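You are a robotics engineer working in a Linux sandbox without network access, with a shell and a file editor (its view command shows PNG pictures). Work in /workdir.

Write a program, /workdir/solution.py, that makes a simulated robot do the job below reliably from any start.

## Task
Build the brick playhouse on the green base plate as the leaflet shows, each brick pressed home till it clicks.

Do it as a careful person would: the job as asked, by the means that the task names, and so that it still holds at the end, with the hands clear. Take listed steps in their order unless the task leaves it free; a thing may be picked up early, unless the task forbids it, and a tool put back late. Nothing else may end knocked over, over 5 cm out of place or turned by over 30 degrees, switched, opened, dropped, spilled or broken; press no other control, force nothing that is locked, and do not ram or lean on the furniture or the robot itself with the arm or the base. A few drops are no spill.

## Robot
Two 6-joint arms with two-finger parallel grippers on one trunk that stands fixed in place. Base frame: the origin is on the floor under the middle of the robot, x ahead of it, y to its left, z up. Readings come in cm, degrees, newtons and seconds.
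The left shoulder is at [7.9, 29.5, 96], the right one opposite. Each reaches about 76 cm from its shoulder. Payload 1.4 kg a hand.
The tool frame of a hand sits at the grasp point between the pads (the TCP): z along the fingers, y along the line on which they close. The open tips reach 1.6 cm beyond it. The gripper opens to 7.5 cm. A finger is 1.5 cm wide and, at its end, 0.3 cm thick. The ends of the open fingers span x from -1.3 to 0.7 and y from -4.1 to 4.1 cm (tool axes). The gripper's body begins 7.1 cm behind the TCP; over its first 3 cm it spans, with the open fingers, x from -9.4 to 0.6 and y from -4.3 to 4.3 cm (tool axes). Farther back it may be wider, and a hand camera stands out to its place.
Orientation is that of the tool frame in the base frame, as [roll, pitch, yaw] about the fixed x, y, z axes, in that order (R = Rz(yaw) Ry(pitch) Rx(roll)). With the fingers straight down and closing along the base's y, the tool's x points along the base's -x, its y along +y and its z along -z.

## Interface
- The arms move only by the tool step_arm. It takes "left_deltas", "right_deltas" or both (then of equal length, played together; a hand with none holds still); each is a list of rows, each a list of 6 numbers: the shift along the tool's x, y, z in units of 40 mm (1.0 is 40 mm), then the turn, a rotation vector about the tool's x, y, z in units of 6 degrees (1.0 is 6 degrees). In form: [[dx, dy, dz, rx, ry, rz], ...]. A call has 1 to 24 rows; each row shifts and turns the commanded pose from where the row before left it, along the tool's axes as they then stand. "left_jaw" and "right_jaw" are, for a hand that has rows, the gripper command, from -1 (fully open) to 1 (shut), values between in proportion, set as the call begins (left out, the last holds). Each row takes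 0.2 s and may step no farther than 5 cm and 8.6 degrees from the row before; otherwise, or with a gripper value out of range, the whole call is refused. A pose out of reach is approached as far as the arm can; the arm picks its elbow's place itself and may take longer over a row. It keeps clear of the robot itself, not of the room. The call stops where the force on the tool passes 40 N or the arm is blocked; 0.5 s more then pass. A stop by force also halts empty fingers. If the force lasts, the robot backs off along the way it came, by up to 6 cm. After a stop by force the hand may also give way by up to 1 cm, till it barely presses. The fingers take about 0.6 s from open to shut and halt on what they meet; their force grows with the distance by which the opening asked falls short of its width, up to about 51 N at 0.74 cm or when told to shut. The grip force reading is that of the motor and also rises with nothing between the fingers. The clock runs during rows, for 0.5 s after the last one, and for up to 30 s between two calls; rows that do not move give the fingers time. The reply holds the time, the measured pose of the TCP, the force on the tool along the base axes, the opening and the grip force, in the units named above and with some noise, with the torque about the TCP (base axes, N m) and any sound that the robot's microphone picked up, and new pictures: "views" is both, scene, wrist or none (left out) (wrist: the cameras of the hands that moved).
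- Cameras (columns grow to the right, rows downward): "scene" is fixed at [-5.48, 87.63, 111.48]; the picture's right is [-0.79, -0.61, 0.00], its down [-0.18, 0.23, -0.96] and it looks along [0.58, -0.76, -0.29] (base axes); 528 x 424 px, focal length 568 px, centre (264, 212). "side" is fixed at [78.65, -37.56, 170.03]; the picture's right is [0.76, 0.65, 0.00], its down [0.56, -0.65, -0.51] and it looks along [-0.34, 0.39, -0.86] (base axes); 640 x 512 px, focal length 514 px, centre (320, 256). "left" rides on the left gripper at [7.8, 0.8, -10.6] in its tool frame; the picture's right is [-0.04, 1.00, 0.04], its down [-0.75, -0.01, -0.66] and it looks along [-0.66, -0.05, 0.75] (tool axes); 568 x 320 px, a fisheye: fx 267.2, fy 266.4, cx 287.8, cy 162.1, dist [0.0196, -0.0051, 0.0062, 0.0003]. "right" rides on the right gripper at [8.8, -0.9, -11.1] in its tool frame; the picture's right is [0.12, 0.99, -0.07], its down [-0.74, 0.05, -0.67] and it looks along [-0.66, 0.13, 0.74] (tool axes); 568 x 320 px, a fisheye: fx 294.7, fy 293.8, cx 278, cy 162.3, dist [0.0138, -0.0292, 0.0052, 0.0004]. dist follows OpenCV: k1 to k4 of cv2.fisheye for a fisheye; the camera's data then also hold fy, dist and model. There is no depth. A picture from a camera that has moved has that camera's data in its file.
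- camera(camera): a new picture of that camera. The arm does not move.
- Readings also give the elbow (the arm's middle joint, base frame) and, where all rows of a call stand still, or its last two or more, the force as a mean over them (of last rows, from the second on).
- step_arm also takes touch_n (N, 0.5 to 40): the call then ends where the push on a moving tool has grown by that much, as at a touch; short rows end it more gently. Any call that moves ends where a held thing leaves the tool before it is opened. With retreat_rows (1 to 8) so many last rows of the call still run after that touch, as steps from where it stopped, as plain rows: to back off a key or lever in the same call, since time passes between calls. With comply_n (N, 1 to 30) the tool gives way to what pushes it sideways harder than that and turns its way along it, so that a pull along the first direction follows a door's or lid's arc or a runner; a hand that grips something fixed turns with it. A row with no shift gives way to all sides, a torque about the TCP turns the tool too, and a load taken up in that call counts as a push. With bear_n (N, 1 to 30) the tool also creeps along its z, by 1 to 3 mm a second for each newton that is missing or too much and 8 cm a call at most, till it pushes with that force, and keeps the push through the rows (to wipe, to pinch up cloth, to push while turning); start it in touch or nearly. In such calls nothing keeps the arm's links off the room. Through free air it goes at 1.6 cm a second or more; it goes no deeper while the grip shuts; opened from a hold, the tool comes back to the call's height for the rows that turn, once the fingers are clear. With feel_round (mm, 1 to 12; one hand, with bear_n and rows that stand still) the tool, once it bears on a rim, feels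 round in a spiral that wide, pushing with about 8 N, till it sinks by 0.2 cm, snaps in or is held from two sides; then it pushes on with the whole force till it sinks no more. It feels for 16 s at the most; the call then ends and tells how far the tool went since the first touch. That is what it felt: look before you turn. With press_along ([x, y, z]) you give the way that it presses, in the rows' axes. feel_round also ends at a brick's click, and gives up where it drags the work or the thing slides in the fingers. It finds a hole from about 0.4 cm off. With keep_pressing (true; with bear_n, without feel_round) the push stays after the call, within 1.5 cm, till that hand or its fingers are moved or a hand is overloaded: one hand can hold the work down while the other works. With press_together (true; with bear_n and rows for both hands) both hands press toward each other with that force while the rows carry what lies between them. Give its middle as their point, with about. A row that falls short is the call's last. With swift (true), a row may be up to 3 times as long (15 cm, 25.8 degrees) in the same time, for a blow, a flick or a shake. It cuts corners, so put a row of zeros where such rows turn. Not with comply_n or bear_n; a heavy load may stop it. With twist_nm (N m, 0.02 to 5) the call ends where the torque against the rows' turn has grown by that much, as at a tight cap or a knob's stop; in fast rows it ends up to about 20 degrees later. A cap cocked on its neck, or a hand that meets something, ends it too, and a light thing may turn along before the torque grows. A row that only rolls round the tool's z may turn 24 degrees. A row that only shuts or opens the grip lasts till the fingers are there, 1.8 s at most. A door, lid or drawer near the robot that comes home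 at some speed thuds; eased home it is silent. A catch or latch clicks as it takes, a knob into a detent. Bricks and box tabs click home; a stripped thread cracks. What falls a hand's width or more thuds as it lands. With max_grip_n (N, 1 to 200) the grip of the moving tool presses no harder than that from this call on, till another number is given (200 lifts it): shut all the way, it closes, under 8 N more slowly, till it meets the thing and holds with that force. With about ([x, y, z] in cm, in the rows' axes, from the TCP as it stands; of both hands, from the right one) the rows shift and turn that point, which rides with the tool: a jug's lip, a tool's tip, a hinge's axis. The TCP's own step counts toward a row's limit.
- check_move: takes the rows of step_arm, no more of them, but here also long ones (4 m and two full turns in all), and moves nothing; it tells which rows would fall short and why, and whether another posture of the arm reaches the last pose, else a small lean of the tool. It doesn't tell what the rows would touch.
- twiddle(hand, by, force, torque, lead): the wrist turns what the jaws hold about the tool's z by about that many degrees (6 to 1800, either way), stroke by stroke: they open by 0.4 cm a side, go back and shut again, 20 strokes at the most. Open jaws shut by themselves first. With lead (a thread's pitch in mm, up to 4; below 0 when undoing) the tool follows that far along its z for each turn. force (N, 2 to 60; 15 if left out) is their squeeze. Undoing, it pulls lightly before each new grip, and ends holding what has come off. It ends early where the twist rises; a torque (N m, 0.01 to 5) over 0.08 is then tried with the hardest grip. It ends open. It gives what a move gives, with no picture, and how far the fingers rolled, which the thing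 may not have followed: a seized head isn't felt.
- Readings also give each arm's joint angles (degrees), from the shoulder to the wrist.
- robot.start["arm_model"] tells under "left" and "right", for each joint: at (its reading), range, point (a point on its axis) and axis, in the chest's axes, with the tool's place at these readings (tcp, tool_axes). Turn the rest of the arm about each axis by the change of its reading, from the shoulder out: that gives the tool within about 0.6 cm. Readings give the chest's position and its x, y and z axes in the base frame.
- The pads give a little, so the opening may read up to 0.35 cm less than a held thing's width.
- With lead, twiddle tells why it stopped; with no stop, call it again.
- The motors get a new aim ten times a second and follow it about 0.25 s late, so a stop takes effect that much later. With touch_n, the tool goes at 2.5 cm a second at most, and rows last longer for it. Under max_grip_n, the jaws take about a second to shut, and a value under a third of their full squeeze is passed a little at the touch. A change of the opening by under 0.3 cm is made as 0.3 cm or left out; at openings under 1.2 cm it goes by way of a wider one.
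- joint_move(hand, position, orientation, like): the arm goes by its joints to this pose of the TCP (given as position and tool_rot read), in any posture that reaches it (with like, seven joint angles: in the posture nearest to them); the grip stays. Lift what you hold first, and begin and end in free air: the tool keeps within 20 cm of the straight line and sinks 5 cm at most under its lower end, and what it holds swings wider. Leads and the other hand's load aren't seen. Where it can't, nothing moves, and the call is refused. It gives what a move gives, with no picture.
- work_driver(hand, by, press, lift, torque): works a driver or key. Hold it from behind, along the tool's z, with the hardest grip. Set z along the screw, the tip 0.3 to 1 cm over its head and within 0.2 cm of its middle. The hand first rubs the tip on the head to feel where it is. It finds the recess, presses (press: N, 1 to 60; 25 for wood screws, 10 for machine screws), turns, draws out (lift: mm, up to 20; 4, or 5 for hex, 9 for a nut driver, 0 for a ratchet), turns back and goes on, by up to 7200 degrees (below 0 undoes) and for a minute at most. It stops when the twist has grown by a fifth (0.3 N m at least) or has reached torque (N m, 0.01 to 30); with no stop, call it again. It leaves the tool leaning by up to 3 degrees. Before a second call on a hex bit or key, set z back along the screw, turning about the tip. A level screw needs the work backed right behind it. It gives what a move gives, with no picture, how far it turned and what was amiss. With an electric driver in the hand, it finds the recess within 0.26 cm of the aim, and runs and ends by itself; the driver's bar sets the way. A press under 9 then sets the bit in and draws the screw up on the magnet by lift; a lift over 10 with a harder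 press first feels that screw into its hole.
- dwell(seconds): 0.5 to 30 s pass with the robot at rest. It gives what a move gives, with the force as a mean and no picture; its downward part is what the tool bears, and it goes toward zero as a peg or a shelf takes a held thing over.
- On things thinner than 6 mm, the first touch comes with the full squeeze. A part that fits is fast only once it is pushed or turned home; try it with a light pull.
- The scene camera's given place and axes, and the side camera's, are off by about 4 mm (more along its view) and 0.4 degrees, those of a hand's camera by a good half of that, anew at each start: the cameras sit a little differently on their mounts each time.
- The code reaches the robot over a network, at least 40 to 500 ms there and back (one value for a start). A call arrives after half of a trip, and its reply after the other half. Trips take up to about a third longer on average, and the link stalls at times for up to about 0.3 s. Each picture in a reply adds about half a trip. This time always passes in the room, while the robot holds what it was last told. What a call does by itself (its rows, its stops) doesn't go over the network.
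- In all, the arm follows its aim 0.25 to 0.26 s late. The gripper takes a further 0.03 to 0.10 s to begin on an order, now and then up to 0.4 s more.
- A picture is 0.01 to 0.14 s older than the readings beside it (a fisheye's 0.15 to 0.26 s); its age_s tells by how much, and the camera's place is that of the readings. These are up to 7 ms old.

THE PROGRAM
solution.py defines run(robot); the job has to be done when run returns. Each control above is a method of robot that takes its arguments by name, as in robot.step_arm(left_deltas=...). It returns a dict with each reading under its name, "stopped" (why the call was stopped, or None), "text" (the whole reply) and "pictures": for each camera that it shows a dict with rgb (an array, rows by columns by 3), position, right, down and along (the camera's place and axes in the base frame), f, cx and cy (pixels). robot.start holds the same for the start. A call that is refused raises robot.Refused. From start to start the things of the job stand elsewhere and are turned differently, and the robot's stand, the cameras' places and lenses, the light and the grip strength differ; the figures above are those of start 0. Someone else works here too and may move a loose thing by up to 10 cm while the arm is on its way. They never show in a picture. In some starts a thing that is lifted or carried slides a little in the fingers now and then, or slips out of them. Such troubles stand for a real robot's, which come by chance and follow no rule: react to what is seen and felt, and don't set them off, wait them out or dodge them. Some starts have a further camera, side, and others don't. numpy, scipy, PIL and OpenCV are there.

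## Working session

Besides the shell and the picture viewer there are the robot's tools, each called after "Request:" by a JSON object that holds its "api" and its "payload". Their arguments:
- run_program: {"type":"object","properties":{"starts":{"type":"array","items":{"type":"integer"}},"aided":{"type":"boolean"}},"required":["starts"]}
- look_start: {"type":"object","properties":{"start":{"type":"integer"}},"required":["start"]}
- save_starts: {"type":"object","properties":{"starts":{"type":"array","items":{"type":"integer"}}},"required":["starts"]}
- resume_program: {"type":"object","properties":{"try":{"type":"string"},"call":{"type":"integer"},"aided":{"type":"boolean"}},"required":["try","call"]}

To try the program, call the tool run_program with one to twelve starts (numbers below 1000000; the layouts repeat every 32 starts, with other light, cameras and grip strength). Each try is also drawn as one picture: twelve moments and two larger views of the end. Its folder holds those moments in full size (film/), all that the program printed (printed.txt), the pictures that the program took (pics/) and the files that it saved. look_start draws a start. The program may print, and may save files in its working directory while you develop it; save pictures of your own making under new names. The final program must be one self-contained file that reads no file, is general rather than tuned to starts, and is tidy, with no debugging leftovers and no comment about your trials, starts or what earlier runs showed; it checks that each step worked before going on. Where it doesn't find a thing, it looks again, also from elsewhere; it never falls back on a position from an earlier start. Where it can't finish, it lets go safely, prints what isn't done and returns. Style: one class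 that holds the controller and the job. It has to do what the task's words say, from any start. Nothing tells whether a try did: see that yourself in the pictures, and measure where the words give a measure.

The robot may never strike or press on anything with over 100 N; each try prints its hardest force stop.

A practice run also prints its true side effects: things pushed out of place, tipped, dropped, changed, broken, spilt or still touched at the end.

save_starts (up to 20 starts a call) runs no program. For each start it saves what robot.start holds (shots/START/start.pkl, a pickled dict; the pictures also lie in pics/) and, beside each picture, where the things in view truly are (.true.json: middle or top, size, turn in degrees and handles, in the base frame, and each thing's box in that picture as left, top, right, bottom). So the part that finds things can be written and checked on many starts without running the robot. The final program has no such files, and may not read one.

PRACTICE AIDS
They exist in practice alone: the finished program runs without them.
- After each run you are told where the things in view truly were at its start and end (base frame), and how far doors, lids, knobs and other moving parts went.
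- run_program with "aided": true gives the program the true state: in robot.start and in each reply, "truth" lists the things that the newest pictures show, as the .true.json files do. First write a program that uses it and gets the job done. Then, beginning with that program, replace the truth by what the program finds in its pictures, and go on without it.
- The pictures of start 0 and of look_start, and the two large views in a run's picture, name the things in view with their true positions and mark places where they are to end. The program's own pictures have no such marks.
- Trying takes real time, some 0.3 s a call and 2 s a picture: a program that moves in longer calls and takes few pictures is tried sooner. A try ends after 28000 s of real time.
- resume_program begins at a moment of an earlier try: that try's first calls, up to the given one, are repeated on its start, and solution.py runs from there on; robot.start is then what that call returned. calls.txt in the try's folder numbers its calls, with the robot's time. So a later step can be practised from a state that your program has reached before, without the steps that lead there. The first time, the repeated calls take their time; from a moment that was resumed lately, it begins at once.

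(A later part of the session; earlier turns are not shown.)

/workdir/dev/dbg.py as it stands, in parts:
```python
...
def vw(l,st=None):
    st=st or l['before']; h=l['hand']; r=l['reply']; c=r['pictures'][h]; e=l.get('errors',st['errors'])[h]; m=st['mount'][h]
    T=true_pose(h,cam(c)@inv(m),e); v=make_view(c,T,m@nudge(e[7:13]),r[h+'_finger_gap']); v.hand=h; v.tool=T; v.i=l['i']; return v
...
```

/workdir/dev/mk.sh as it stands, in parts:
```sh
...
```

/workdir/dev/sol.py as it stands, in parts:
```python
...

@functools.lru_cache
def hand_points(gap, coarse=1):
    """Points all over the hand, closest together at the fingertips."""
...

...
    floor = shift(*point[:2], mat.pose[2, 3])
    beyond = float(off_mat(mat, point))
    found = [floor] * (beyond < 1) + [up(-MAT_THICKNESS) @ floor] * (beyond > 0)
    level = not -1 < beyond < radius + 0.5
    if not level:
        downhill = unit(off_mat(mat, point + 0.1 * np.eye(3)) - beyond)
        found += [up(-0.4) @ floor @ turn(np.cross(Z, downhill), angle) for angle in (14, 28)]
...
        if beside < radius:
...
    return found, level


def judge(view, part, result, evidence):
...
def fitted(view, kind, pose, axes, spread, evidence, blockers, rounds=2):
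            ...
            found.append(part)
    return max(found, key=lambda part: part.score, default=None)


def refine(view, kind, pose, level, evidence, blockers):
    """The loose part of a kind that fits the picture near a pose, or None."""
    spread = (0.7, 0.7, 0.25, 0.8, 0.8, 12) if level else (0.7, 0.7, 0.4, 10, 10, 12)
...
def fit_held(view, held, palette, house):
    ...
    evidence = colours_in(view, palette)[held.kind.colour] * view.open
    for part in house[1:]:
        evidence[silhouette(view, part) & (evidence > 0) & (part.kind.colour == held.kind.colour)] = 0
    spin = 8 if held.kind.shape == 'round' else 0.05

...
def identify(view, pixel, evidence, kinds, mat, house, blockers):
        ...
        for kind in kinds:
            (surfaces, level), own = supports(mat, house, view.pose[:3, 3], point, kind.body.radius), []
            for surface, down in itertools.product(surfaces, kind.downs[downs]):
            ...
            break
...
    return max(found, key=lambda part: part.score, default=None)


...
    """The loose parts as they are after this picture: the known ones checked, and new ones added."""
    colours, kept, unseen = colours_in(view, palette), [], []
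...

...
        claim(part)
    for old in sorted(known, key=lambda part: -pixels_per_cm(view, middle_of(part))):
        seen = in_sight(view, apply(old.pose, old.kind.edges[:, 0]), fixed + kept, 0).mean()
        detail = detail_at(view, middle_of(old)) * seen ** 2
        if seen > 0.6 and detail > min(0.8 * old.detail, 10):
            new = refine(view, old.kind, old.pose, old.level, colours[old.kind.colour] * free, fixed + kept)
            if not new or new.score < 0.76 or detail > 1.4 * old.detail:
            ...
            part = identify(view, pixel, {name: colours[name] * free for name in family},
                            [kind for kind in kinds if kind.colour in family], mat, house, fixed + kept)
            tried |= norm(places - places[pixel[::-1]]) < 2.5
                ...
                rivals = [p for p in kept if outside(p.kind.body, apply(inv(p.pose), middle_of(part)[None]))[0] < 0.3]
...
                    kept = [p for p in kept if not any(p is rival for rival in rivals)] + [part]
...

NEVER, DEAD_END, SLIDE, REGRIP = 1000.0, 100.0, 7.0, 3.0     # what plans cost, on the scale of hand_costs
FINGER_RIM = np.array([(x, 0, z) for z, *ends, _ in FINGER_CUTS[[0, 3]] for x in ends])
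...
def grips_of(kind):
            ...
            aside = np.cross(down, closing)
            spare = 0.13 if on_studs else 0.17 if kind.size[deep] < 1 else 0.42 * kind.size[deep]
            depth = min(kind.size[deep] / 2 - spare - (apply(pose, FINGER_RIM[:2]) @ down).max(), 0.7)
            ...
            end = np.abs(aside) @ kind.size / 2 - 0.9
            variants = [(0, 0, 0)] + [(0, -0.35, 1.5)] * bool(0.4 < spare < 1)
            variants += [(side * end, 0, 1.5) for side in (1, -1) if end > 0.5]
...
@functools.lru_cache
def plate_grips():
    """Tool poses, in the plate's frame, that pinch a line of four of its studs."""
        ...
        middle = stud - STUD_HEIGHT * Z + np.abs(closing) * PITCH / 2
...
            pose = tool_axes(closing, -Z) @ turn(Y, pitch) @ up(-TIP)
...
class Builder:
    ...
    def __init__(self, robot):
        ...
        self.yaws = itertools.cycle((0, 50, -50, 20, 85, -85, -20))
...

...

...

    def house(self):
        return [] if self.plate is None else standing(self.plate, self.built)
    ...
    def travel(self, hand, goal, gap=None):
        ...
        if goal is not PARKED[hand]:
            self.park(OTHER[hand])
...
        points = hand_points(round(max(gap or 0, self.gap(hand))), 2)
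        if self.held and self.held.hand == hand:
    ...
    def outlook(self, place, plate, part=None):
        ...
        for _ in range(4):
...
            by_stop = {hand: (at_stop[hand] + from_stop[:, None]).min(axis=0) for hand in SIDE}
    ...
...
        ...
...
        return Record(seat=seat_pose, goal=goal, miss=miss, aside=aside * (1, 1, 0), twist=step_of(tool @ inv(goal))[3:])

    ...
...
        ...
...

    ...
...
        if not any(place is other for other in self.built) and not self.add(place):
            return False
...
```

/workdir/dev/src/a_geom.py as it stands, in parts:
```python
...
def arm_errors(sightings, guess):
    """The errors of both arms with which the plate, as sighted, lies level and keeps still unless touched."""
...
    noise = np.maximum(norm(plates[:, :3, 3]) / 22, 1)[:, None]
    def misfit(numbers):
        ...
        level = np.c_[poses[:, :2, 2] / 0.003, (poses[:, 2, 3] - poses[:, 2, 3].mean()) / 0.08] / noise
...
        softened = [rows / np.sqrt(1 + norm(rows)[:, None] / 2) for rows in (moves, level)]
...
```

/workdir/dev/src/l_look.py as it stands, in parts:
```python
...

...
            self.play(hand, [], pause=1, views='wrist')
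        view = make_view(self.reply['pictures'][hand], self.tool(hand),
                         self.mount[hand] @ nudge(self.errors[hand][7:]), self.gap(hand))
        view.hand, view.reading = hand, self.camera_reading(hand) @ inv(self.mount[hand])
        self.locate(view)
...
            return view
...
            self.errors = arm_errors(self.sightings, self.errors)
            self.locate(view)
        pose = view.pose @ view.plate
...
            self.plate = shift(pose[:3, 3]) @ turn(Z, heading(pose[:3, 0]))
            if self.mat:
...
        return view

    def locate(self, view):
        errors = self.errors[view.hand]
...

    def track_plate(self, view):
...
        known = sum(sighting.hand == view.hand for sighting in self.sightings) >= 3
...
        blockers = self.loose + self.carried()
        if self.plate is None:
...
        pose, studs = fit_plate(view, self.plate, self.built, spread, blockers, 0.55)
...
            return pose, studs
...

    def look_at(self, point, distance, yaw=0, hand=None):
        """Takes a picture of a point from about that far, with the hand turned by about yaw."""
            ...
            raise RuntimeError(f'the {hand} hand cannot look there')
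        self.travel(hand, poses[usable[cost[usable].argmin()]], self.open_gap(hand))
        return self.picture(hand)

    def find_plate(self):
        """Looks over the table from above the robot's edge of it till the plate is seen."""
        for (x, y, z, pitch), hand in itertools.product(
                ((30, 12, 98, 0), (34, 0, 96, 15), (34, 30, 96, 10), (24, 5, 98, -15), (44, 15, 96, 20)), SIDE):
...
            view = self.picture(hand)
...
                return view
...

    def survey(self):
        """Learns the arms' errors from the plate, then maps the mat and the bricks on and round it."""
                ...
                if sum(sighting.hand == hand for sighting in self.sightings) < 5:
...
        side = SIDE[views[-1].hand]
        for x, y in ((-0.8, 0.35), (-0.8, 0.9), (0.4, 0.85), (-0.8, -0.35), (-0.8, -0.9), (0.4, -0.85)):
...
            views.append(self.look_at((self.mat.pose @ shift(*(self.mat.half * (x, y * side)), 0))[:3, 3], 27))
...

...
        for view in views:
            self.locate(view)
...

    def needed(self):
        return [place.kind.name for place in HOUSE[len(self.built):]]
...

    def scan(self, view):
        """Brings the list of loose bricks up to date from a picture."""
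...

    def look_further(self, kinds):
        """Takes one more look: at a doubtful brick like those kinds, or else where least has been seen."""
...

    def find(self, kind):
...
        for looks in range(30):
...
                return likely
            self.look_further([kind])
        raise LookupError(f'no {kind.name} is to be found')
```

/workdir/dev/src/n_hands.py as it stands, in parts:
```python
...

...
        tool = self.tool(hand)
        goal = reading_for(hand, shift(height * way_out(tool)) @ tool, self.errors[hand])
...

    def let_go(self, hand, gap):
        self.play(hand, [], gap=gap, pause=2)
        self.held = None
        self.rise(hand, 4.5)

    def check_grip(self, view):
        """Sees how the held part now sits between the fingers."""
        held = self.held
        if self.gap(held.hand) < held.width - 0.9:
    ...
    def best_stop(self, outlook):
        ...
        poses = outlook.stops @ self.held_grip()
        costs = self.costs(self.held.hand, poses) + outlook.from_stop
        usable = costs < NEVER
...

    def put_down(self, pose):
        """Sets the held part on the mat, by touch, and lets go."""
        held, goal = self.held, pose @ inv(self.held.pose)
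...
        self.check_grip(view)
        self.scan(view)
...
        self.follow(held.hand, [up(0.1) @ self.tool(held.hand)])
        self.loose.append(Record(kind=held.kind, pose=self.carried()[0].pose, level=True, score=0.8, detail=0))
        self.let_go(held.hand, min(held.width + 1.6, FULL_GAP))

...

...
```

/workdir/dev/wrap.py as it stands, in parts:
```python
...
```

```bash
cd /workdir/dev; cat > e1.py <<'E'
from ed import *
rep('''        moves = (moves / np.maximum(noise, np.roll(noise, -1)))[:-1]''','''        moves = (moves / np.maximum(noise, np.roll(noise, -1)))[:-1][np.diff(touches) == 0]''')
rep('''    readings, mounts, plates = (np.array([getattr(sighting, name) for sighting in sightings])
                                for name in ('reading', 'mount', 'plate'))''','''    hands, readings, mounts, plates, touches = (np.array([getattr(sighting, name) for sighting in sightings])
                                                for name in ('hand', 'reading', 'mount', 'plate', 'touches'))''')
rep('''    hands = np.array([sighting.hand for sighting in sightings])\n''','')
rep('lies level and keeps still."""','lies level and keeps still unless touched."""')
rep('''        self.longer, self.keep_free = {}, []''','''        self.longer, self.keep_free, self.touches = {}, [], 0''')
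fun('''
    def picture(self, hand, loaded=False):
        """The last call's picture, or else a new one. Where it shows the plate, that tells of the arm's errors."""
        if hand not in self.reply['pictures']:
            self.play(hand, [], pause=1, views='wrist')
        view = make_view(self.reply['pictures'][hand], self.tool(hand),
                         self.mount[hand] @ nudge(self.errors[hand][7:]), self.gap(hand))
        view.hand, view.reading = hand, self.camera_reading(hand) @ inv(self.mount[hand])
        self.locate(view)
        pose, view.plate_studs = self.track_plate(view)
        if self.plate is None and not view.plate_studs:
            return view
        view.plate = inv(view.pose) @ (pose if view.plate_studs else self.plate)
        if view.plate_studs >= 25 and not loaded:
            self.sightings.append(Record(hand=hand, reading=view.reading, mount=self.mount[hand], plate=view.plate,
                                         touches=self.touches))
            del self.sightings[25:-25]
            self.errors = arm_errors(self.sightings, self.errors)
            self.locate(view)
        pose = view.pose @ view.plate
        if view.plate_studs and (self.plate is None or norm((pose - self.plate)[:2, 3]) > 2 or self.mat is None
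                                 or detail_at(view, pose[:3, 3]) > 8 and unit(view.plate[:3, 3])[2] > 0.85):
            self.plate = shift(pose[:3, 3]) @ turn(Z, heading(pose[:3, 0]))
            if self.mat:
                self.mat.pose[2, 3] += (pose[2, 3] - self.mat.pose[2, 3]) / (4 if self.palette else 2)
        return view
''')
fun('''
    def track_plate(self, view):
        """The plate's pose in a picture, and the number of its studs that were seen."""
        known = sum(sighting.hand == view.hand for sighting in self.sightings) >= 3
        spread = (0.6, 0.6, 0.4, 1, 1, 3) if known else (2, 2, 2, 4, 4, 5)
        blockers = self.loose + self.carried()
        if self.plate is None:
            return search_plate(view, SHOULDER[view.hand][2] - 21, 0, [], spread, [])
        pose, studs = fit_plate(view, self.plate, self.built, spread, blockers, 0.55)
        if studs >= 12:
            return pose, studs
        pose, studs = search_plate(view, self.mat.pose[2, 3] if self.mat else self.plate[2, 3],
                                   heading(self.plate[:3, 0]), self.built, spread, blockers)
        return pose, studs * (studs >= 20)
''')
import re
s=open('src/l_look.py').read()
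s=re.sub(r'    def calibrate\(self, view\):.*?\n\n','',s,flags=re.S,count=1)
s=s.replace("        self.calibrate(views[0])\n","").replace("""                    view = self.look_at(self.plate[:3, 3], distance, yaw, hand)
                    if view.plate_studs >= 25:
                        views.append(view)
                        self.calibrate(view)
        for view in views:
            self.locate(view)
""","""                    views.append(self.look_at(self.plate[:3, 3], distance, yaw, hand))
""").replace("self.mat = mat_in(views, self.plate)","self.map_mat(views)")
s=s.replace("    def needed(self):","""    def map_mat(self, views):
        for view in views:
            self.locate(view)
        self.mat = mat_in(views, up(self.mat.pose[2, 3] - self.plate[2, 3]) @ self.plate)

    def needed(self):""")
open('src/l_look.py','w').write(s)
fun('''
    def scan(self, view):
        """Brings the list of loose bricks up to date from a picture."""
        kinds, house = [kind for kind in KINDS if kind.name in self.needed()], standing(view.pose @ view.plate, self.built)
        self.loose = find_bricks(view, self.palette[view.hand], self.mat, house, self.carried(), self.loose, kinds)
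        self.searched += np.minimum(detail_at(view, self.area) / 11, 1) ** 5 * in_sight(view, self.area, house[1:])
''')
fun('''
    def find(self, kind):
        """The loose bricks of a kind, after a search if any are missing."""
        for looks in range(30):
            likely = [part for part in self.loose if part.kind is kind and part.score > max(SURE - 0.03 * looks, 0.55)]
            if len(likely) >= (self.needed().count(kind.name) if looks < 3 else 1):
                return likely
            self.look_further([kind])
        raise LookupError(f'no {kind.name} is to be found')
''')
# --- detection
fun('''
def supports(mat, house, eye, point, radius):
    """What a part of that radius, seen in line with a point, may lie on: surfaces, and if they are surely level."""
    floor = shift(*point[:2], mat.pose[2, 3])
    beyond = float(off_mat(mat, point))
    found = [floor] * (beyond < 1) + [up(-MAT_THICKNESS) @ floor] * (beyond > 0)
    level = not -1 < beyond < radius + 0.5
    if not level:
        downhill = unit(off_mat(mat, point + 0.1 * np.eye(3)) - beyond)
        found += [up(-0.4) @ floor @ turn(np.cross(Z, downhill), angle) for angle in (14, 28)]
    for part in house[::-1]:
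        top = middle_of(part)[2] + part.kind.size[2] / 2 + STUD_HEIGHT
        over = eye + (point - eye) * (top + 0.7 - eye[2]) / (point[2] - eye[2])
        beside = float(outside(part.kind.body, apply(inv(part.pose), over[None] - (0.8 + STUD_HEIGHT) * Z))[0])
        if beside < radius:
            return found * (beside > 0) + [up(top - floor[2, 3]) @ floor, up(FLAT + STUD_HEIGHT) @ floor], False
    return found, level
''')
rep("supports(mat, house, point, kind.body.radius), []","supports(mat, house, view.pose[:3, 3], point, kind.body.radius), []")
rep('''            break
    return max(found, key=lambda part: part.score, default=None)


def find_bricks(view, palette, mat, house, known, kinds):''','''            break
    for part in sorted(found, key=lambda part: -part.score)[:3 * all(part.score < 0.72 for part in found)]:
        found += filter(None, [refine(view, part.kind, part.pose, False, evidence[part.kind.colour], blockers)])
    return max(found, key=lambda part: part.score, default=None)


def find_bricks(view, palette, mat, house, carried, known, kinds):''')
rep('''    for part in house[1:]:
        claim(part)''','''    fixed = house + carried
    for part in fixed[1:]:
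        claim(part)''')
rep("house + kept, 0).mean()","fixed + kept, 0).mean()")
rep("* free, house + kept)","* free, fixed + kept)")
rep("mat, house, house + kept)","mat, house, fixed + kept)")
rep('''                if part.seen > 0.5 and all(part.score > p.score for p in rivals):''','''                apart = part_clearance(fixed[1:], middle_of(part)) > 0.2
                if apart and part.seen > 0.5 and all(part.score > p.score for p in rivals):''')
# --- grips
rep("0.13 if on_studs or kind.size[deep] < 1 else 0.3 * kind.size[deep]","0.13 if on_studs else 0.17 if kind.size[deep] < 1 else 0.42 * kind.size[deep]")
rep("[(0, -0.45, 1.5)] * bool(0.4 < spare < 1)","[(0, -0.35, 1.5)] * bool(0.4 < spare < 1)")
rep("        if abs(middle @ closing) < 0.1:","        if round(abs(middle @ closing) / PITCH) in (0, 1 + abs(closing[0])):")
fun('''
    def let_go(self, hand, gap):
        """Opens the fingers, at first by so little that they do not jam between studs, and lifts the hand."""
        self.play(hand, [], gap=min(gap, self.gap(hand) + 0.32), pause=2)
        self.held = None
        self.rise(hand, 1.2)
        self.rise(hand, 4, gap=gap)
''')
fun('''
    def rise(self, hand, height, **options):
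        tool = self.tool(hand)
        goal = reading_for(hand, shift(height * way_out(tool)) @ tool, self.errors[hand])
        self.follow(hand, [true_pose(hand, raised(hand, goal, 0, 0), self.errors[hand])], stride=1.2, **options)
''')
fun('''
    def put_down(self, pose):
        """Sets the held part on the mat, by touch, and lets go."""
        held, goal = self.held, pose @ inv(self.held.pose)
        self.travel(held.hand, up(3) @ goal)
        view = self.picture(held.hand)
        self.check_grip(view)
        self.scan(view)
        if part_clearance(self.loose + self.house(), apply(pose, held.kind.edges[:, 0])).min() < 0:
            raise RuntimeError(f'something lies where the {held.kind.name} was to be put')
        self.push(held.hand, up(-0.3) @ pose @ inv(held.pose), TIP * Z, -2.5 * Z, stride=0.7, pause=1)
        self.follow(held.hand, [up(0.1) @ self.tool(held.hand)])
        self.loose.append(Record(kind=held.kind, pose=self.carried()[0].pose, level=True, score=0.8, detail=0))
        self.let_go(held.hand, min(held.width + 1.6, FULL_GAP))

    def move_aside(self, part, site):
        """Puts a loose brick on a free place from which it can later be brought to the plate at its site."""
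        place = next(place for place in HOUSE[::-1] if place.kind is part.kind)
        self.pick_up(part, self.outlook(place, site, part).by_stop)
        self.put_by(site)

    def put_by(self, site):
        place = next(place for place in HOUSE[::-1] if place.kind is self.held.kind)
        self.put_down(self.best_stop(self.outlook(place, site))[0])
''')
rep("from_stop = REGRIP + np.min([at_stop[hand] + grips.costs + onward[hand] for hand in SIDE], axis=(0, 2))",
    "from_stop = REGRIP + np.min([at_stop[hand] + grips.costs + onward[hand] for hand in SIDE], axis=(0, 2),\n                                        initial=DEAD_END)")
rep("NEVER, REGRIP = 1000.0, 3.0                      #","NEVER, DEAD_END, REGRIP = 1000.0, 100.0, 3.0     #")
rep("np.minimum(outlook.from_stop, 100)","outlook.from_stop")
E
python e1.py
python - <<'E'
import re
s=open('/workdir/dev/src/n_hands.py').read()
a=s.index("    def let_go("); b=s.index("    def check_grip(")
s=s[:a]+'''    def let_go(self, hand, gap):
        self.play(hand, [], gap=gap, pause=2)
        self.held = None
        self.rise(hand, 4.5)

'''+s[b:]
open('/workdir/dev/src/n_hands.py','w').write(s)
E
cat > src/o_build.py <<'E'

    # ------------------------------------------------------------ pressing a brick home

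    def sight_seat(self, seat_pose, loaded=True):
        """From one picture of both the held part and the house: the tool's goal, and how far the part is from it."""
        view = self.picture(self.held.hand, loaded)
        self.check_grip(view)
        tool = self.tool(view.hand)
        goal = self.sight_house(view) @ seat_pose @ inv(self.held.pose) @ inv(view.tool) @ tool
        miss, ray = ((tool - goal) @ self.held.pose)[:3, 3], (view.pose - view.tool @ self.held.pose)[:3, 3]
        # A picture tells least along its rays; for a part that rests on the studs, their height makes up for that.
        aside = miss - ray * np.clip(miss[2] - LEAD_IN, -0.35, 0.25) / ray[2]
        return Record(goal=goal, miss=miss, aside=aside * (1, 1, 0), twist=step_of(tool @ inv(goal))[3:])

    def sight_house(self, view):
        """The plate's pose as exactly as a picture of it and of the bricks on it tells."""
        plate = view.pose @ view.plate
        result = fit(view, standing(plate, self.built), plate, (0.3, 0.3, 0.3, 1, 1, 1), self.carried() + self.loose, 0.15)
        if not view.plate_studs or not result:
            self.plate_lost = True
            raise RuntimeError('the base plate is not where it was')
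        return result.motion @ plate

    def engage(self, place, way_round):
        """Sets the held brick on its studs, by sight and in small hops, and presses it onto them."""
        hand, seat_pose = self.held.hand, place.pose @ way_round
        if place.kind is SLOPE:
            seat_pose = seat_pose @ turn(Y, -0.4)       # the low end first, as no fingertip can press there
        beside = [other for other in self.built if other.pose[2, 3] == place.pose[2, 3] and (
            np.abs(other.pose - place.pose)[:2, 3] < (other.kind.size + place.kind.size)[:2] / 2 + 0.1).all()]
        away = sum(np.sign((place.pose - other.pose)[0, 3]) for other in beside) * self.plate[:3, 0]
        wall = max([other.kind.size[2] for other in beside], default=0)
        self.travel(hand, shift(0.3 * away + (wall + 2.2) * Z) @ self.plate @ seat_pose @ inv(self.held.pose))
        for _ in range(3):
            seen = self.sight_seat(seat_pose, loaded=False)
            self.settle(hand, shift(0.3 * away + (wall + 1) * Z) @ seen.goal, 0.12, 0.3)
            if norm(seen.miss[:2] - 0.3 * away[:2]) < 0.8 and norm(seen.twist) < 3:
                break
        self.touches, self.sounds = self.touches + 1, []
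        rest, stuck = self.leading(hand, shift(-0.04 * away + 0.2 * Z) @ seen.goal), 0
        for hop in range(14):
            way = [up(1.2) @ rest] * (hop > 0) + [up(0.4) @ rest, rest]
            if beside and seen.miss[2] > max(wall - 0.4, 0.5):
                way = [shift(0.3 * away + z * Z) @ rest for z in (wall + 0.9, max(wall - 1, 0.3))] + way[-2:]
            self.touch_down(hand, way)
            seen, last = self.sight_seat(seat_pose), seen
            stuck = stuck + 1 if hop and norm(seen.aside - last.aside) < 0.025 and norm(seen.aside) < 0.15 else 0
            if seen.miss[2] < 0.6 and self.press_in_hand(seen, stuck):
                return
            pivot = (rest @ self.held.pose)[:3, 3]
            rest = shift(pivot - 0.8 * seen.aside - 0.03 * away) @ turn(-0.6 * seen.twist) @ shift(-pivot) @ rest
        raise RuntimeError(f'the {place.kind.name} does not go onto its studs')

    def touch_down(self, hand, way):
        """Leads the held part down through poses, then rubs it lightly on what it meets."""
        readings, point = reading_for(hand, np.array(way), self.errors[hand]), self.held.pose[:3, 3]
        forces = np.vstack([-1.0 * Z, ring(0.8, -1.5, 6), -3.5 * Z])
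        self.play(hand, [*readings, *(pushing_aim(hand, readings[-1], point, force) for force in forces)],
                  stride=0.8, pause=1, views='wrist')

    def press_in_hand(self, seen, stuck):
        """Presses the held brick down if the studs seem to have caught it. Tells whether it may be let go."""
        held, off = self.held, norm(seen.aside) - 0.04 * stuck
        if self.held_low():
            # Pressed home, it would leave the fingertips jammed between itself and the next studs.
            return off < 0.05 and self.push(held.hand, up(LEAD_IN) @ seen.goal, held.pose[:3, 3], -5 * Z, stride=0.6)
        if off > 0.1:
            return False
        self.push(held.hand, seen.goal, held.pose[:3, 3], -(20 + 3 * stuck) * Z, stride=0.8, pause=1, views='wrist')
        return ('click' in self.sounds or stuck > 1
                or self.sight_seat(inv(self.plate) @ seen.goal @ held.pose).miss[2] < seen.miss[2] - 0.13)

    def held_low(self):
        return apply(self.held_grip()[0], FINGER_RIM)[:, 2].min() < STUD_HEIGHT + 0.1 or self.held.kind.size[2] == FLAT

    def clicked(self):
        return self.sounds.count('click') > self.sounds.count('pop')

    def press_home(self, hand, place):
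        """Presses on a brick's top with the shut fingertips, which leaves it free to sit level, till it clicks."""
        kind, pitches = place.kind, np.arange(-30, 31, 5)
        top = kind.studs.mean(axis=0) if len(kind.studs) else kind.size * Z
        for force in (22, 29, 34, None):
            view = self.picture(hand)
            plate = self.sight_house(view)
            if self.clicked():
                return
            evidence = colours_in(view, self.palette[hand])[kind.colour] * view.open
            part = fitted(view, kind, plate @ place.pose, np.eye(4), (0.3, 0.3, 0.3, 3, 3, 3), evidence,
                          standing(plate, self.built[:-1])[1:])
            if not force or not part or part.score < 0.45 or norm((part.pose - plate @ place.pose)[:2, 3]) > 0.4:
                break
            poses = self.tool(hand) @ turn(Y, pitches)
            tips = np.outer(np.clip(-poses[:, 2, 0] / 0.1, -1, 1), 0.55 * X) + (TIP + self.longer.get(hand, 0)) * Z
            poses[:, :3, 3] = apply(plate @ place.pose, top[None]) - np.einsum('nij,nj->ni', poses[:, :3, :3], tips)
            best = (self.costs(hand, up(1) @ poses) + np.abs(pitches) / 25).argmin()
            self.follow(hand, [up(2) @ poses[best]], gap=0, pause=1)
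            self.settle(hand, up(1.2) @ poses[best], 0.15, 0.5)
            rest = self.leading(hand, poses[best])
            self.touches += 1
            self.push(hand, rest, tips[best], np.outer((0, -2, -force, -force, -force, 0), Z), stride=1)
            self.follow(hand, [up(3) @ poses[best]], stride=1.5)
            self.play(hand, [], gap=FULL_GAP, pause=3, views='wrist')
        self.built.pop()
        self.miss(middle_of(Record(kind=kind, pose=plate @ place.pose)))
        self.scan(view)
        raise RuntimeError(f'the {kind.name} has not clicked')

    # ------------------------------------------------------------ the job

    def fetch(self, place):
        """Picks up the brick that is best for a seat, or else moves something that is in the way."""
        parts = self.find(place.kind)
        on_plate = [part for part in parts if part_clearance(self.house()[:1], middle_of(part) * (1, 1, 0)
                                                             + self.plate[2, 3] * Z) < 0.5]
        parts = on_plate or parts
        outlooks = [self.outlook(place, self.plate, part) for part in parts]
        costs = [self.best_grip(part, outlook.onward).cost for part, outlook in zip(parts, outlooks)]
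        part, outlook = parts[np.argmin(costs)], outlooks[np.argmin(costs)]
        if min(costs) < DEAD_END:
            return self.pick_up(part, outlook.onward)
        point = middle_of(part) if outlook.from_stop.min() < DEAD_END else (self.plate @ place.pose)[:3, 3]
        for other in sorted(self.loose, key=lambda other: part_clearance([other], point, 20)):
            if other is not part and norm(middle_of(other) - point) < 14:
                if self.best_grip(other, dict.fromkeys(SIDE, 0)).cost < DEAD_END:
                    self.keep_free = [Record(kind=PLATE, pose=shift(*point[:2], self.plate[2, 3]))]
                    return self.move_aside(other, self.plate)
        raise RuntimeError(f'there is no way to bring the {place.kind.name} to its seat')

    def add(self, place):
        """Takes the next step in bringing a brick to a seat. Tells whether it is home."""
        if not self.held:
            self.fetch(place)
            return False
        held = self.held
        if held.kind is not place.kind:
            self.put_by(self.plate)
            return False
        self.keep_free = []
        cost, way_round = self.seat_costs(held.hand, place, self.plate, self.held_grip(), held.width)
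        stop, stop_cost = self.best_stop(self.outlook(place, self.plate))
        if min(stop_cost + 1, DEAD_END) < cost[0]:
            self.put_down(stop)
            return False
        self.engage(place, way_round[0])
        self.follow(held.hand, [up(0.1) @ self.tool(held.hand)], stride=2)
        self.let_go(held.hand, held.width + (0.2 if self.held_low() else 0.7))
        self.built.append(place)
        return True

    def persist(self, name, step, *arguments):
        """Repeats a step till it tells that it is done, and puts things right where it goes wrong."""
        for _ in range(30):
            try:
                if self.plate_lost:
                    self.find_plate()
                if step(*arguments):
                    return
            except RuntimeError as trouble:
                print(f'{name}: {trouble}; trying again')
                self.recover()
        raise LookupError(f'{name} could not be done')

    def recover(self):
        held = self.held
        if held and self.gap(held.hand) < held.width - 0.9:
            self.held = None
            self.miss(self.tool(held.hand)[:3, 3])

    def next_brick(self, place):
        if place not in self.built and not self.add(place):
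            return False
        self.press_home(self.working, place)
        return True

    def build(self):
        for hand in SIDE:
            self.park(hand)
        self.survey()
        self.persist('step 1', self.set_plate)
        for place in HOUSE:
            self.persist(f'step {place.step}', self.next_brick, place)
        for hand in SIDE:
            self.park(hand)
E
cat > src/p_site.py <<'E'

    # ------------------------------------------------------------ where to build

    def site_costs(self, sites):
        """What it would cost to build the house with the plate at each of these poses."""
        pitches = turn(Z, [[0], [180]]) @ turn(Y, np.array([-34, -22, -11, 0, 11, 22, 34]))
        grips = pitches.reshape(-1, 4, 4) @ FINGERS_DOWN @ up(-TIP)
        tips = np.array([shift(HOUSE[n].pose[:3, 3] + rise * Z)
                         for n, rise in ((1, 0.5), (4, 2), (6, 2), (2, 0.5), (13, 4), (14, 4), (17, 4))])
        fetching = []
        for hand in SIDE:
            seats = 2 * self.costs(hand, sites[:, None, None] @ tips[:, None] @ grips).min(axis=2)
            away = np.array([norm((middle_of(part) - SHOULDER[hand])[:2]) for part in self.loose])
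            fetching.append(np.minimum(seats, 60)[..., None] + (REGRIP + 1) * np.clip((away - 48) / 10, 0, 1))
        return np.min(fetching, axis=0).mean(axis=1).sum(axis=1)

    def slides_to(self, sites):
        """The plate's poses on the way to each site, either way round, and which loose bricks lie in that way."""
        shares = np.linspace(0, 1, 9)
        angles = (heading(sites[:, :3, 0]) - heading(self.plate[:3, 0]) + 90) % 180 - 90
        ways = (shift((sites - self.plate)[:, None, :3, 3] * (1, 1, 0) * shares[:, None]) @ self.plate
                @ turn(Z, np.outer(angles, shares)))
        room = [outside(PLATE.body, apply(inv(ways), apply(part.pose, part.kind.edges[::5, 0])) * (1, 1, 0)).min(axis=2)
                for part in self.loose]
        return ways, (np.array(room) < 0.5 + 0.9 * shares ** 2)[..., 1:].any(axis=2).T

    def best_pinch(self, way):
        """The best hand and grip on the plate's studs for sliding it along a way, and their cost."""
        grips, options = plate_grips(), []
        for hand in SIDE:
            costs = self.costs(hand, np.array([way[0], up(3) @ way[0], way[4], way[-1]])[:, None] @ grips).sum(axis=0) / 2
            usable = costs < NEVER / 2
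            room = part_clearance(self.loose, apply(way[::4, None] @ grips[usable], hand_points(6, 2)))
            costs[usable] += tightness(room.min(axis=(0, 2), initial=3) - 0.5)
            costs += norm(grips[:, :2, 3]) / 20
            options.append(Record(hand=hand, grip=grips[costs.argmin()], cost=costs.min()))
        return min(options, key=lambda option: option.cost)

    def choose_site(self):
        """Where to build: where the plate lies, unless the arms reach another place on the mat much better."""
        depth, width = self.mat.half
        spots = apply(self.mat.pose, grid(np.arange(7 - depth, depth - 7, 2.5), np.arange(-16, 17, 4), [0]))
        sites = (shift(spots)[:, None] @ turn(Z, heading(self.mat.pose[:3, 0]) + np.arange(0, 360, 18))).reshape(-1, 4, 4)
        sites = sites[off_mat(self.mat, apply(sites, PLATE.body.corners)).max(axis=1) < -0.5]
        ways, blocking = self.slides_to(sites)
        costs = self.site_costs(sites) + SLIDE + REGRIP * blocking.sum(axis=1) + norm((sites - self.plate)[:, :2, 3]) / 5
        here = self.plate @ turn(Z, [0, 180])
        best = min(zip(self.site_costs(here), here), key=lambda option: option[0])
        for index in np.argsort(costs)[:40]:
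            if costs[index] < best[0] - 1:
                option = costs[index] + self.best_pinch(ways[index]).cost, sites[index]
                best = min(best, option, key=lambda option: option[0])
        return best[1]

    def set_plate(self):
        """Takes the next step in bringing the plate to a good site. Tells whether it is there."""
        if self.site is None:
            self.site = self.choose_site()
        (way,), (blocking,) = self.slides_to(self.site[None])
        self.keep_free = [Record(kind=PLATE, pose=pose) for pose in way]
        if self.held:
            self.put_by(self.site)
        elif norm((way[-1] - way[0])[:2, 3]) < 2.5 and way[-1, :3, 0] @ way[0, :3, 0] > 0.97:
            self.keep_free = []
            self.plate = self.plate @ turn(Z, 180 * (self.plate[:3, 0] @ self.site[:3, 0] < 0))
            return True
        elif blocking.any():
            self.move_aside(min(itertools.compress(self.loose, blocking),
                                key=lambda part: self.best_grip(part, dict.fromkeys(SIDE, 0)).cost), self.site)
        else:
            self.slide_plate(way)
        return False

    def slide_plate(self, way):
        """Pinches a line of the plate's studs and leads it along a way."""
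        pinch = self.best_pinch(way)
        if pinch.cost > DEAD_END:
            self.site = None
            raise RuntimeError('there is no way to grip the base plate')
        hand, grip, width = pinch.hand, pinch.grip, 3 * PITCH + 2 * STUD_RADIUS
        self.travel(hand, up(2.5) @ way[0] @ grip, width + 0.33)
        plate = self.sight_house(self.picture(hand))
        if not alike(plate, way[0]):
            self.site = None
            raise RuntimeError('the base plate has been moved')
        self.settle(hand, up(0.9) @ plate @ grip, 0.07, 0.25)
        self.touches += 1
        self.push(hand, self.leading(hand, plate @ grip), TIP * Z, np.outer((0, -3), Z), stride=0.4)
        self.play(hand, [], gap=width - 1, pause=2)
        if abs(self.gap(hand) - width + 0.1) < 0.3:
            self.follow(hand, way[1:] @ inv(self.plate) @ self.tool(hand), stride=1.2, pause=1)
        self.let_go(hand, self.gap(hand) + 0.42)
        self.sight_house(self.picture(hand)) if False else None
        self.plate = self.plate if abs(self.gap(hand) - width - 0.3) > 0.3 else way[-1]
        self.scan(self.look_at(self.plate[:3, 3], 24, hand=hand))
E
cat > e1.py <<'E'
from ed import *
rep("        self.sight_house(self.picture(hand)) if False else None\n","")
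rep("self.longer, self.keep_free, self.touches = {}, [], 0","self.longer, self.keep_free, self.touches = {}, [], 0\n        self.site, self.plate_lost, self.working = None, False, None")
rep("NEVER, DEAD_END, REGRIP = 1000.0, 100.0, 3.0     #","NEVER, DEAD_END, SLIDE, REGRIP = 1000.0, 100.0, 7.0, 3.0     #")
rep("def plate_grips():","@functools.lru_cache\ndef plate_grips():")
rep("""            self.park(OTHER[hand])
        points""","""            self.park(OTHER[hand])
            self.working = hand
        points""")
rep("if place not in self.built and not","if not any(place is other for other in self.built) and not")
fun('''
    def find_plate(self):
        """Looks over the table from above the robot's edge of it till the plate is seen."""
        for (x, y, z, pitch), hand in itertools.product(
                ((30, 12, 98, 0), (34, 0, 96, 15), (34, 30, 96, 10), (24, 5, 98, -15), (44, 15, 96, 20)), SIDE):
            self.travel(hand, shift(x, y * SIDE[hand], z) @ turn(Y, -pitch) @ FINGERS_DOWN, self.open_gap(hand))
            view = self.picture(hand)
            if view.plate_studs >= 20:
                self.plate_lost = False
                return view
        raise LookupError('the base plate is not to be seen')
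''')
rep("gap=None if self.held else FULL_GAP)","self.open_gap(hand))")
rep('''    def house(self):''','''    def open_gap(self, hand):
        return None if self.held and self.held.hand == hand else FULL_GAP

    def house(self):''')
rep("return Record(goal=goal, miss=miss,","return Record(seat=seat_pose, goal=goal, miss=miss,")
rep('''        return ('click' in self.sounds or stuck > 1
                or self.sight_seat(inv(self.plate) @ seen.goal @ held.pose).miss[2] < seen.miss[2] - 0.13)''','''        return 'click' in self.sounds or stuck > 1 or self.sight_seat(seen.seat).miss[2] < seen.miss[2] - 0.13''')
E
python e1.py && sh mk.sh && python - <<'E'
s=open('wrap.py').read()
s=s.replace("def picture(s,hand):","def picture(s,hand,*a):").replace("v=super().picture(hand)","v=super().picture(hand,*a)").replace("plate=s.plate,studs=v.plate_studs)","plate=s.plate,errors=s.errors,studs=v.plate_studs)")
s=s.replace(",sightings=s.sightings)",")")
s=s.replace("def sight_seat(s,sp):","def sight_seat(s,sp,**k):").replace("super().sight_seat(sp)","super().sight_seat(sp,**k)")
a=s.index("        def add(s,place):"); b=s.index("        def dump(s)")
s=s[:a]+'''        def persist(s,name,step,*a):
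            s.P('===',len(s.built),a[0].kind.name if a else name,'t',s.reply['time'],'cpu %d'%time.process_time(),'min %.1f'%((time.time()-T0)/60)); s.troubles=0
            s.save(); super().persist(name,step,*a)
        def recover(s):
            s.troubles+=1
            if s.troubles>MAXT or os.path.exists('/workdir/dev/STOP'): raise KeyboardInterrupt
            super().recover()
        def choose_site(s):
            p=super().choose_site(); s.P('site',s.plate[:2,3],'%d ->'%sol.heading(s.plate[:3,0]),p[:2,3],'%d'%sol.heading(p[:3,0]),s.site_costs(np.array([s.plate,s.plate@sol.turn(sol.Z,180),p])),s.slides_to(p[None])[1].sum()); return p
        def slide_plate(s,way): super().slide_plate(way); s.P('slid',s.plate[:2,3],'%d'%sol.heading(s.plate[:3,0]))
'''+s[b:]
s=s.replace("def make(sol):","T0=time.time(); MAXT=4\ndef make(sol):").replace("except Exception:","except BaseException:")
s=s.replace("for place in sol.HOUSE[len(b.built):]: b.add(place)","if not b.built and b.site is None: b.persist('step 1',b.set_plate)\n            for place in sol.HOUSE[len(b.built):]: b.persist('step',b.next_brick,place)")
open('wrap.py','w').write(s)
s=open('dbg.py').read()
s=s.replace("e=st['errors'][h];","e=l.get('errors',st['errors'])[h];")
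open('dbg.py','w').write(s)
E
cat > t1.py <<'E'
from dbg import *
for r in ('012_start6','012_start19','012_start26','020_start5','020_start14'):
    n=r.split('start')[1]; st=pickle.load(open(f'/workdir/runs/{r}/state.pkl','rb'))
    b=Builder(Record(start=pickle.load(open(f'/workdir/shots/{n}/start.pkl','rb')))); b.plate,b.mat,b.loose=st['plate'],st['mat'],fat(st['loose']); b.errors={h:e[:13] for h,e in st['errors'].items()}
    t=time.time(); p=b.choose_site(); w,bl=b.slides_to(p[None]); pin=b.best_pinch(w[0])
    print(r,b.mat.pose[:2,3],b.plate[:2,3],'%d'%heading(b.plate[:3,0]),p[:2,3],'%d'%heading(p[:3,0]),b.site_costs(np.array([b.plate,p])),bl.sum(),pin.hand,pin.cost,180-lean(pin.grip),'%.1fs'%(time.time()-t))
E
python t1.py
```

```text
Traceback (most recent call last):
  File "/workdir/dev/t1.py", line 5, in <module>
    t=time.time(); p=b.choose_site(); w,bl=b.slides_to(p[None]); pin=b.best_pinch(w[0])
                     ~~~~~~~~~~~~~^^
  File "/workdir/dev/sol.py", line 1727, in choose_site
    ways, blocking = self.slides_to(sites)
                     ~~~~~~~~~~~~~~^^^^^^^
  File "/workdir/dev/sol.py", line 1707, in slides_to
    return ways, (np.array(room) < 0.5 + 0.9 * shares ** 2)[..., 1:].any(axis=2).T
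                  ^^^^^^^^^^^^^^^^^^^^^^^^^^^^^^^^^^^^^^^^
ValueError: operands could not be broadcast together with shapes (0,) (9,) 
```

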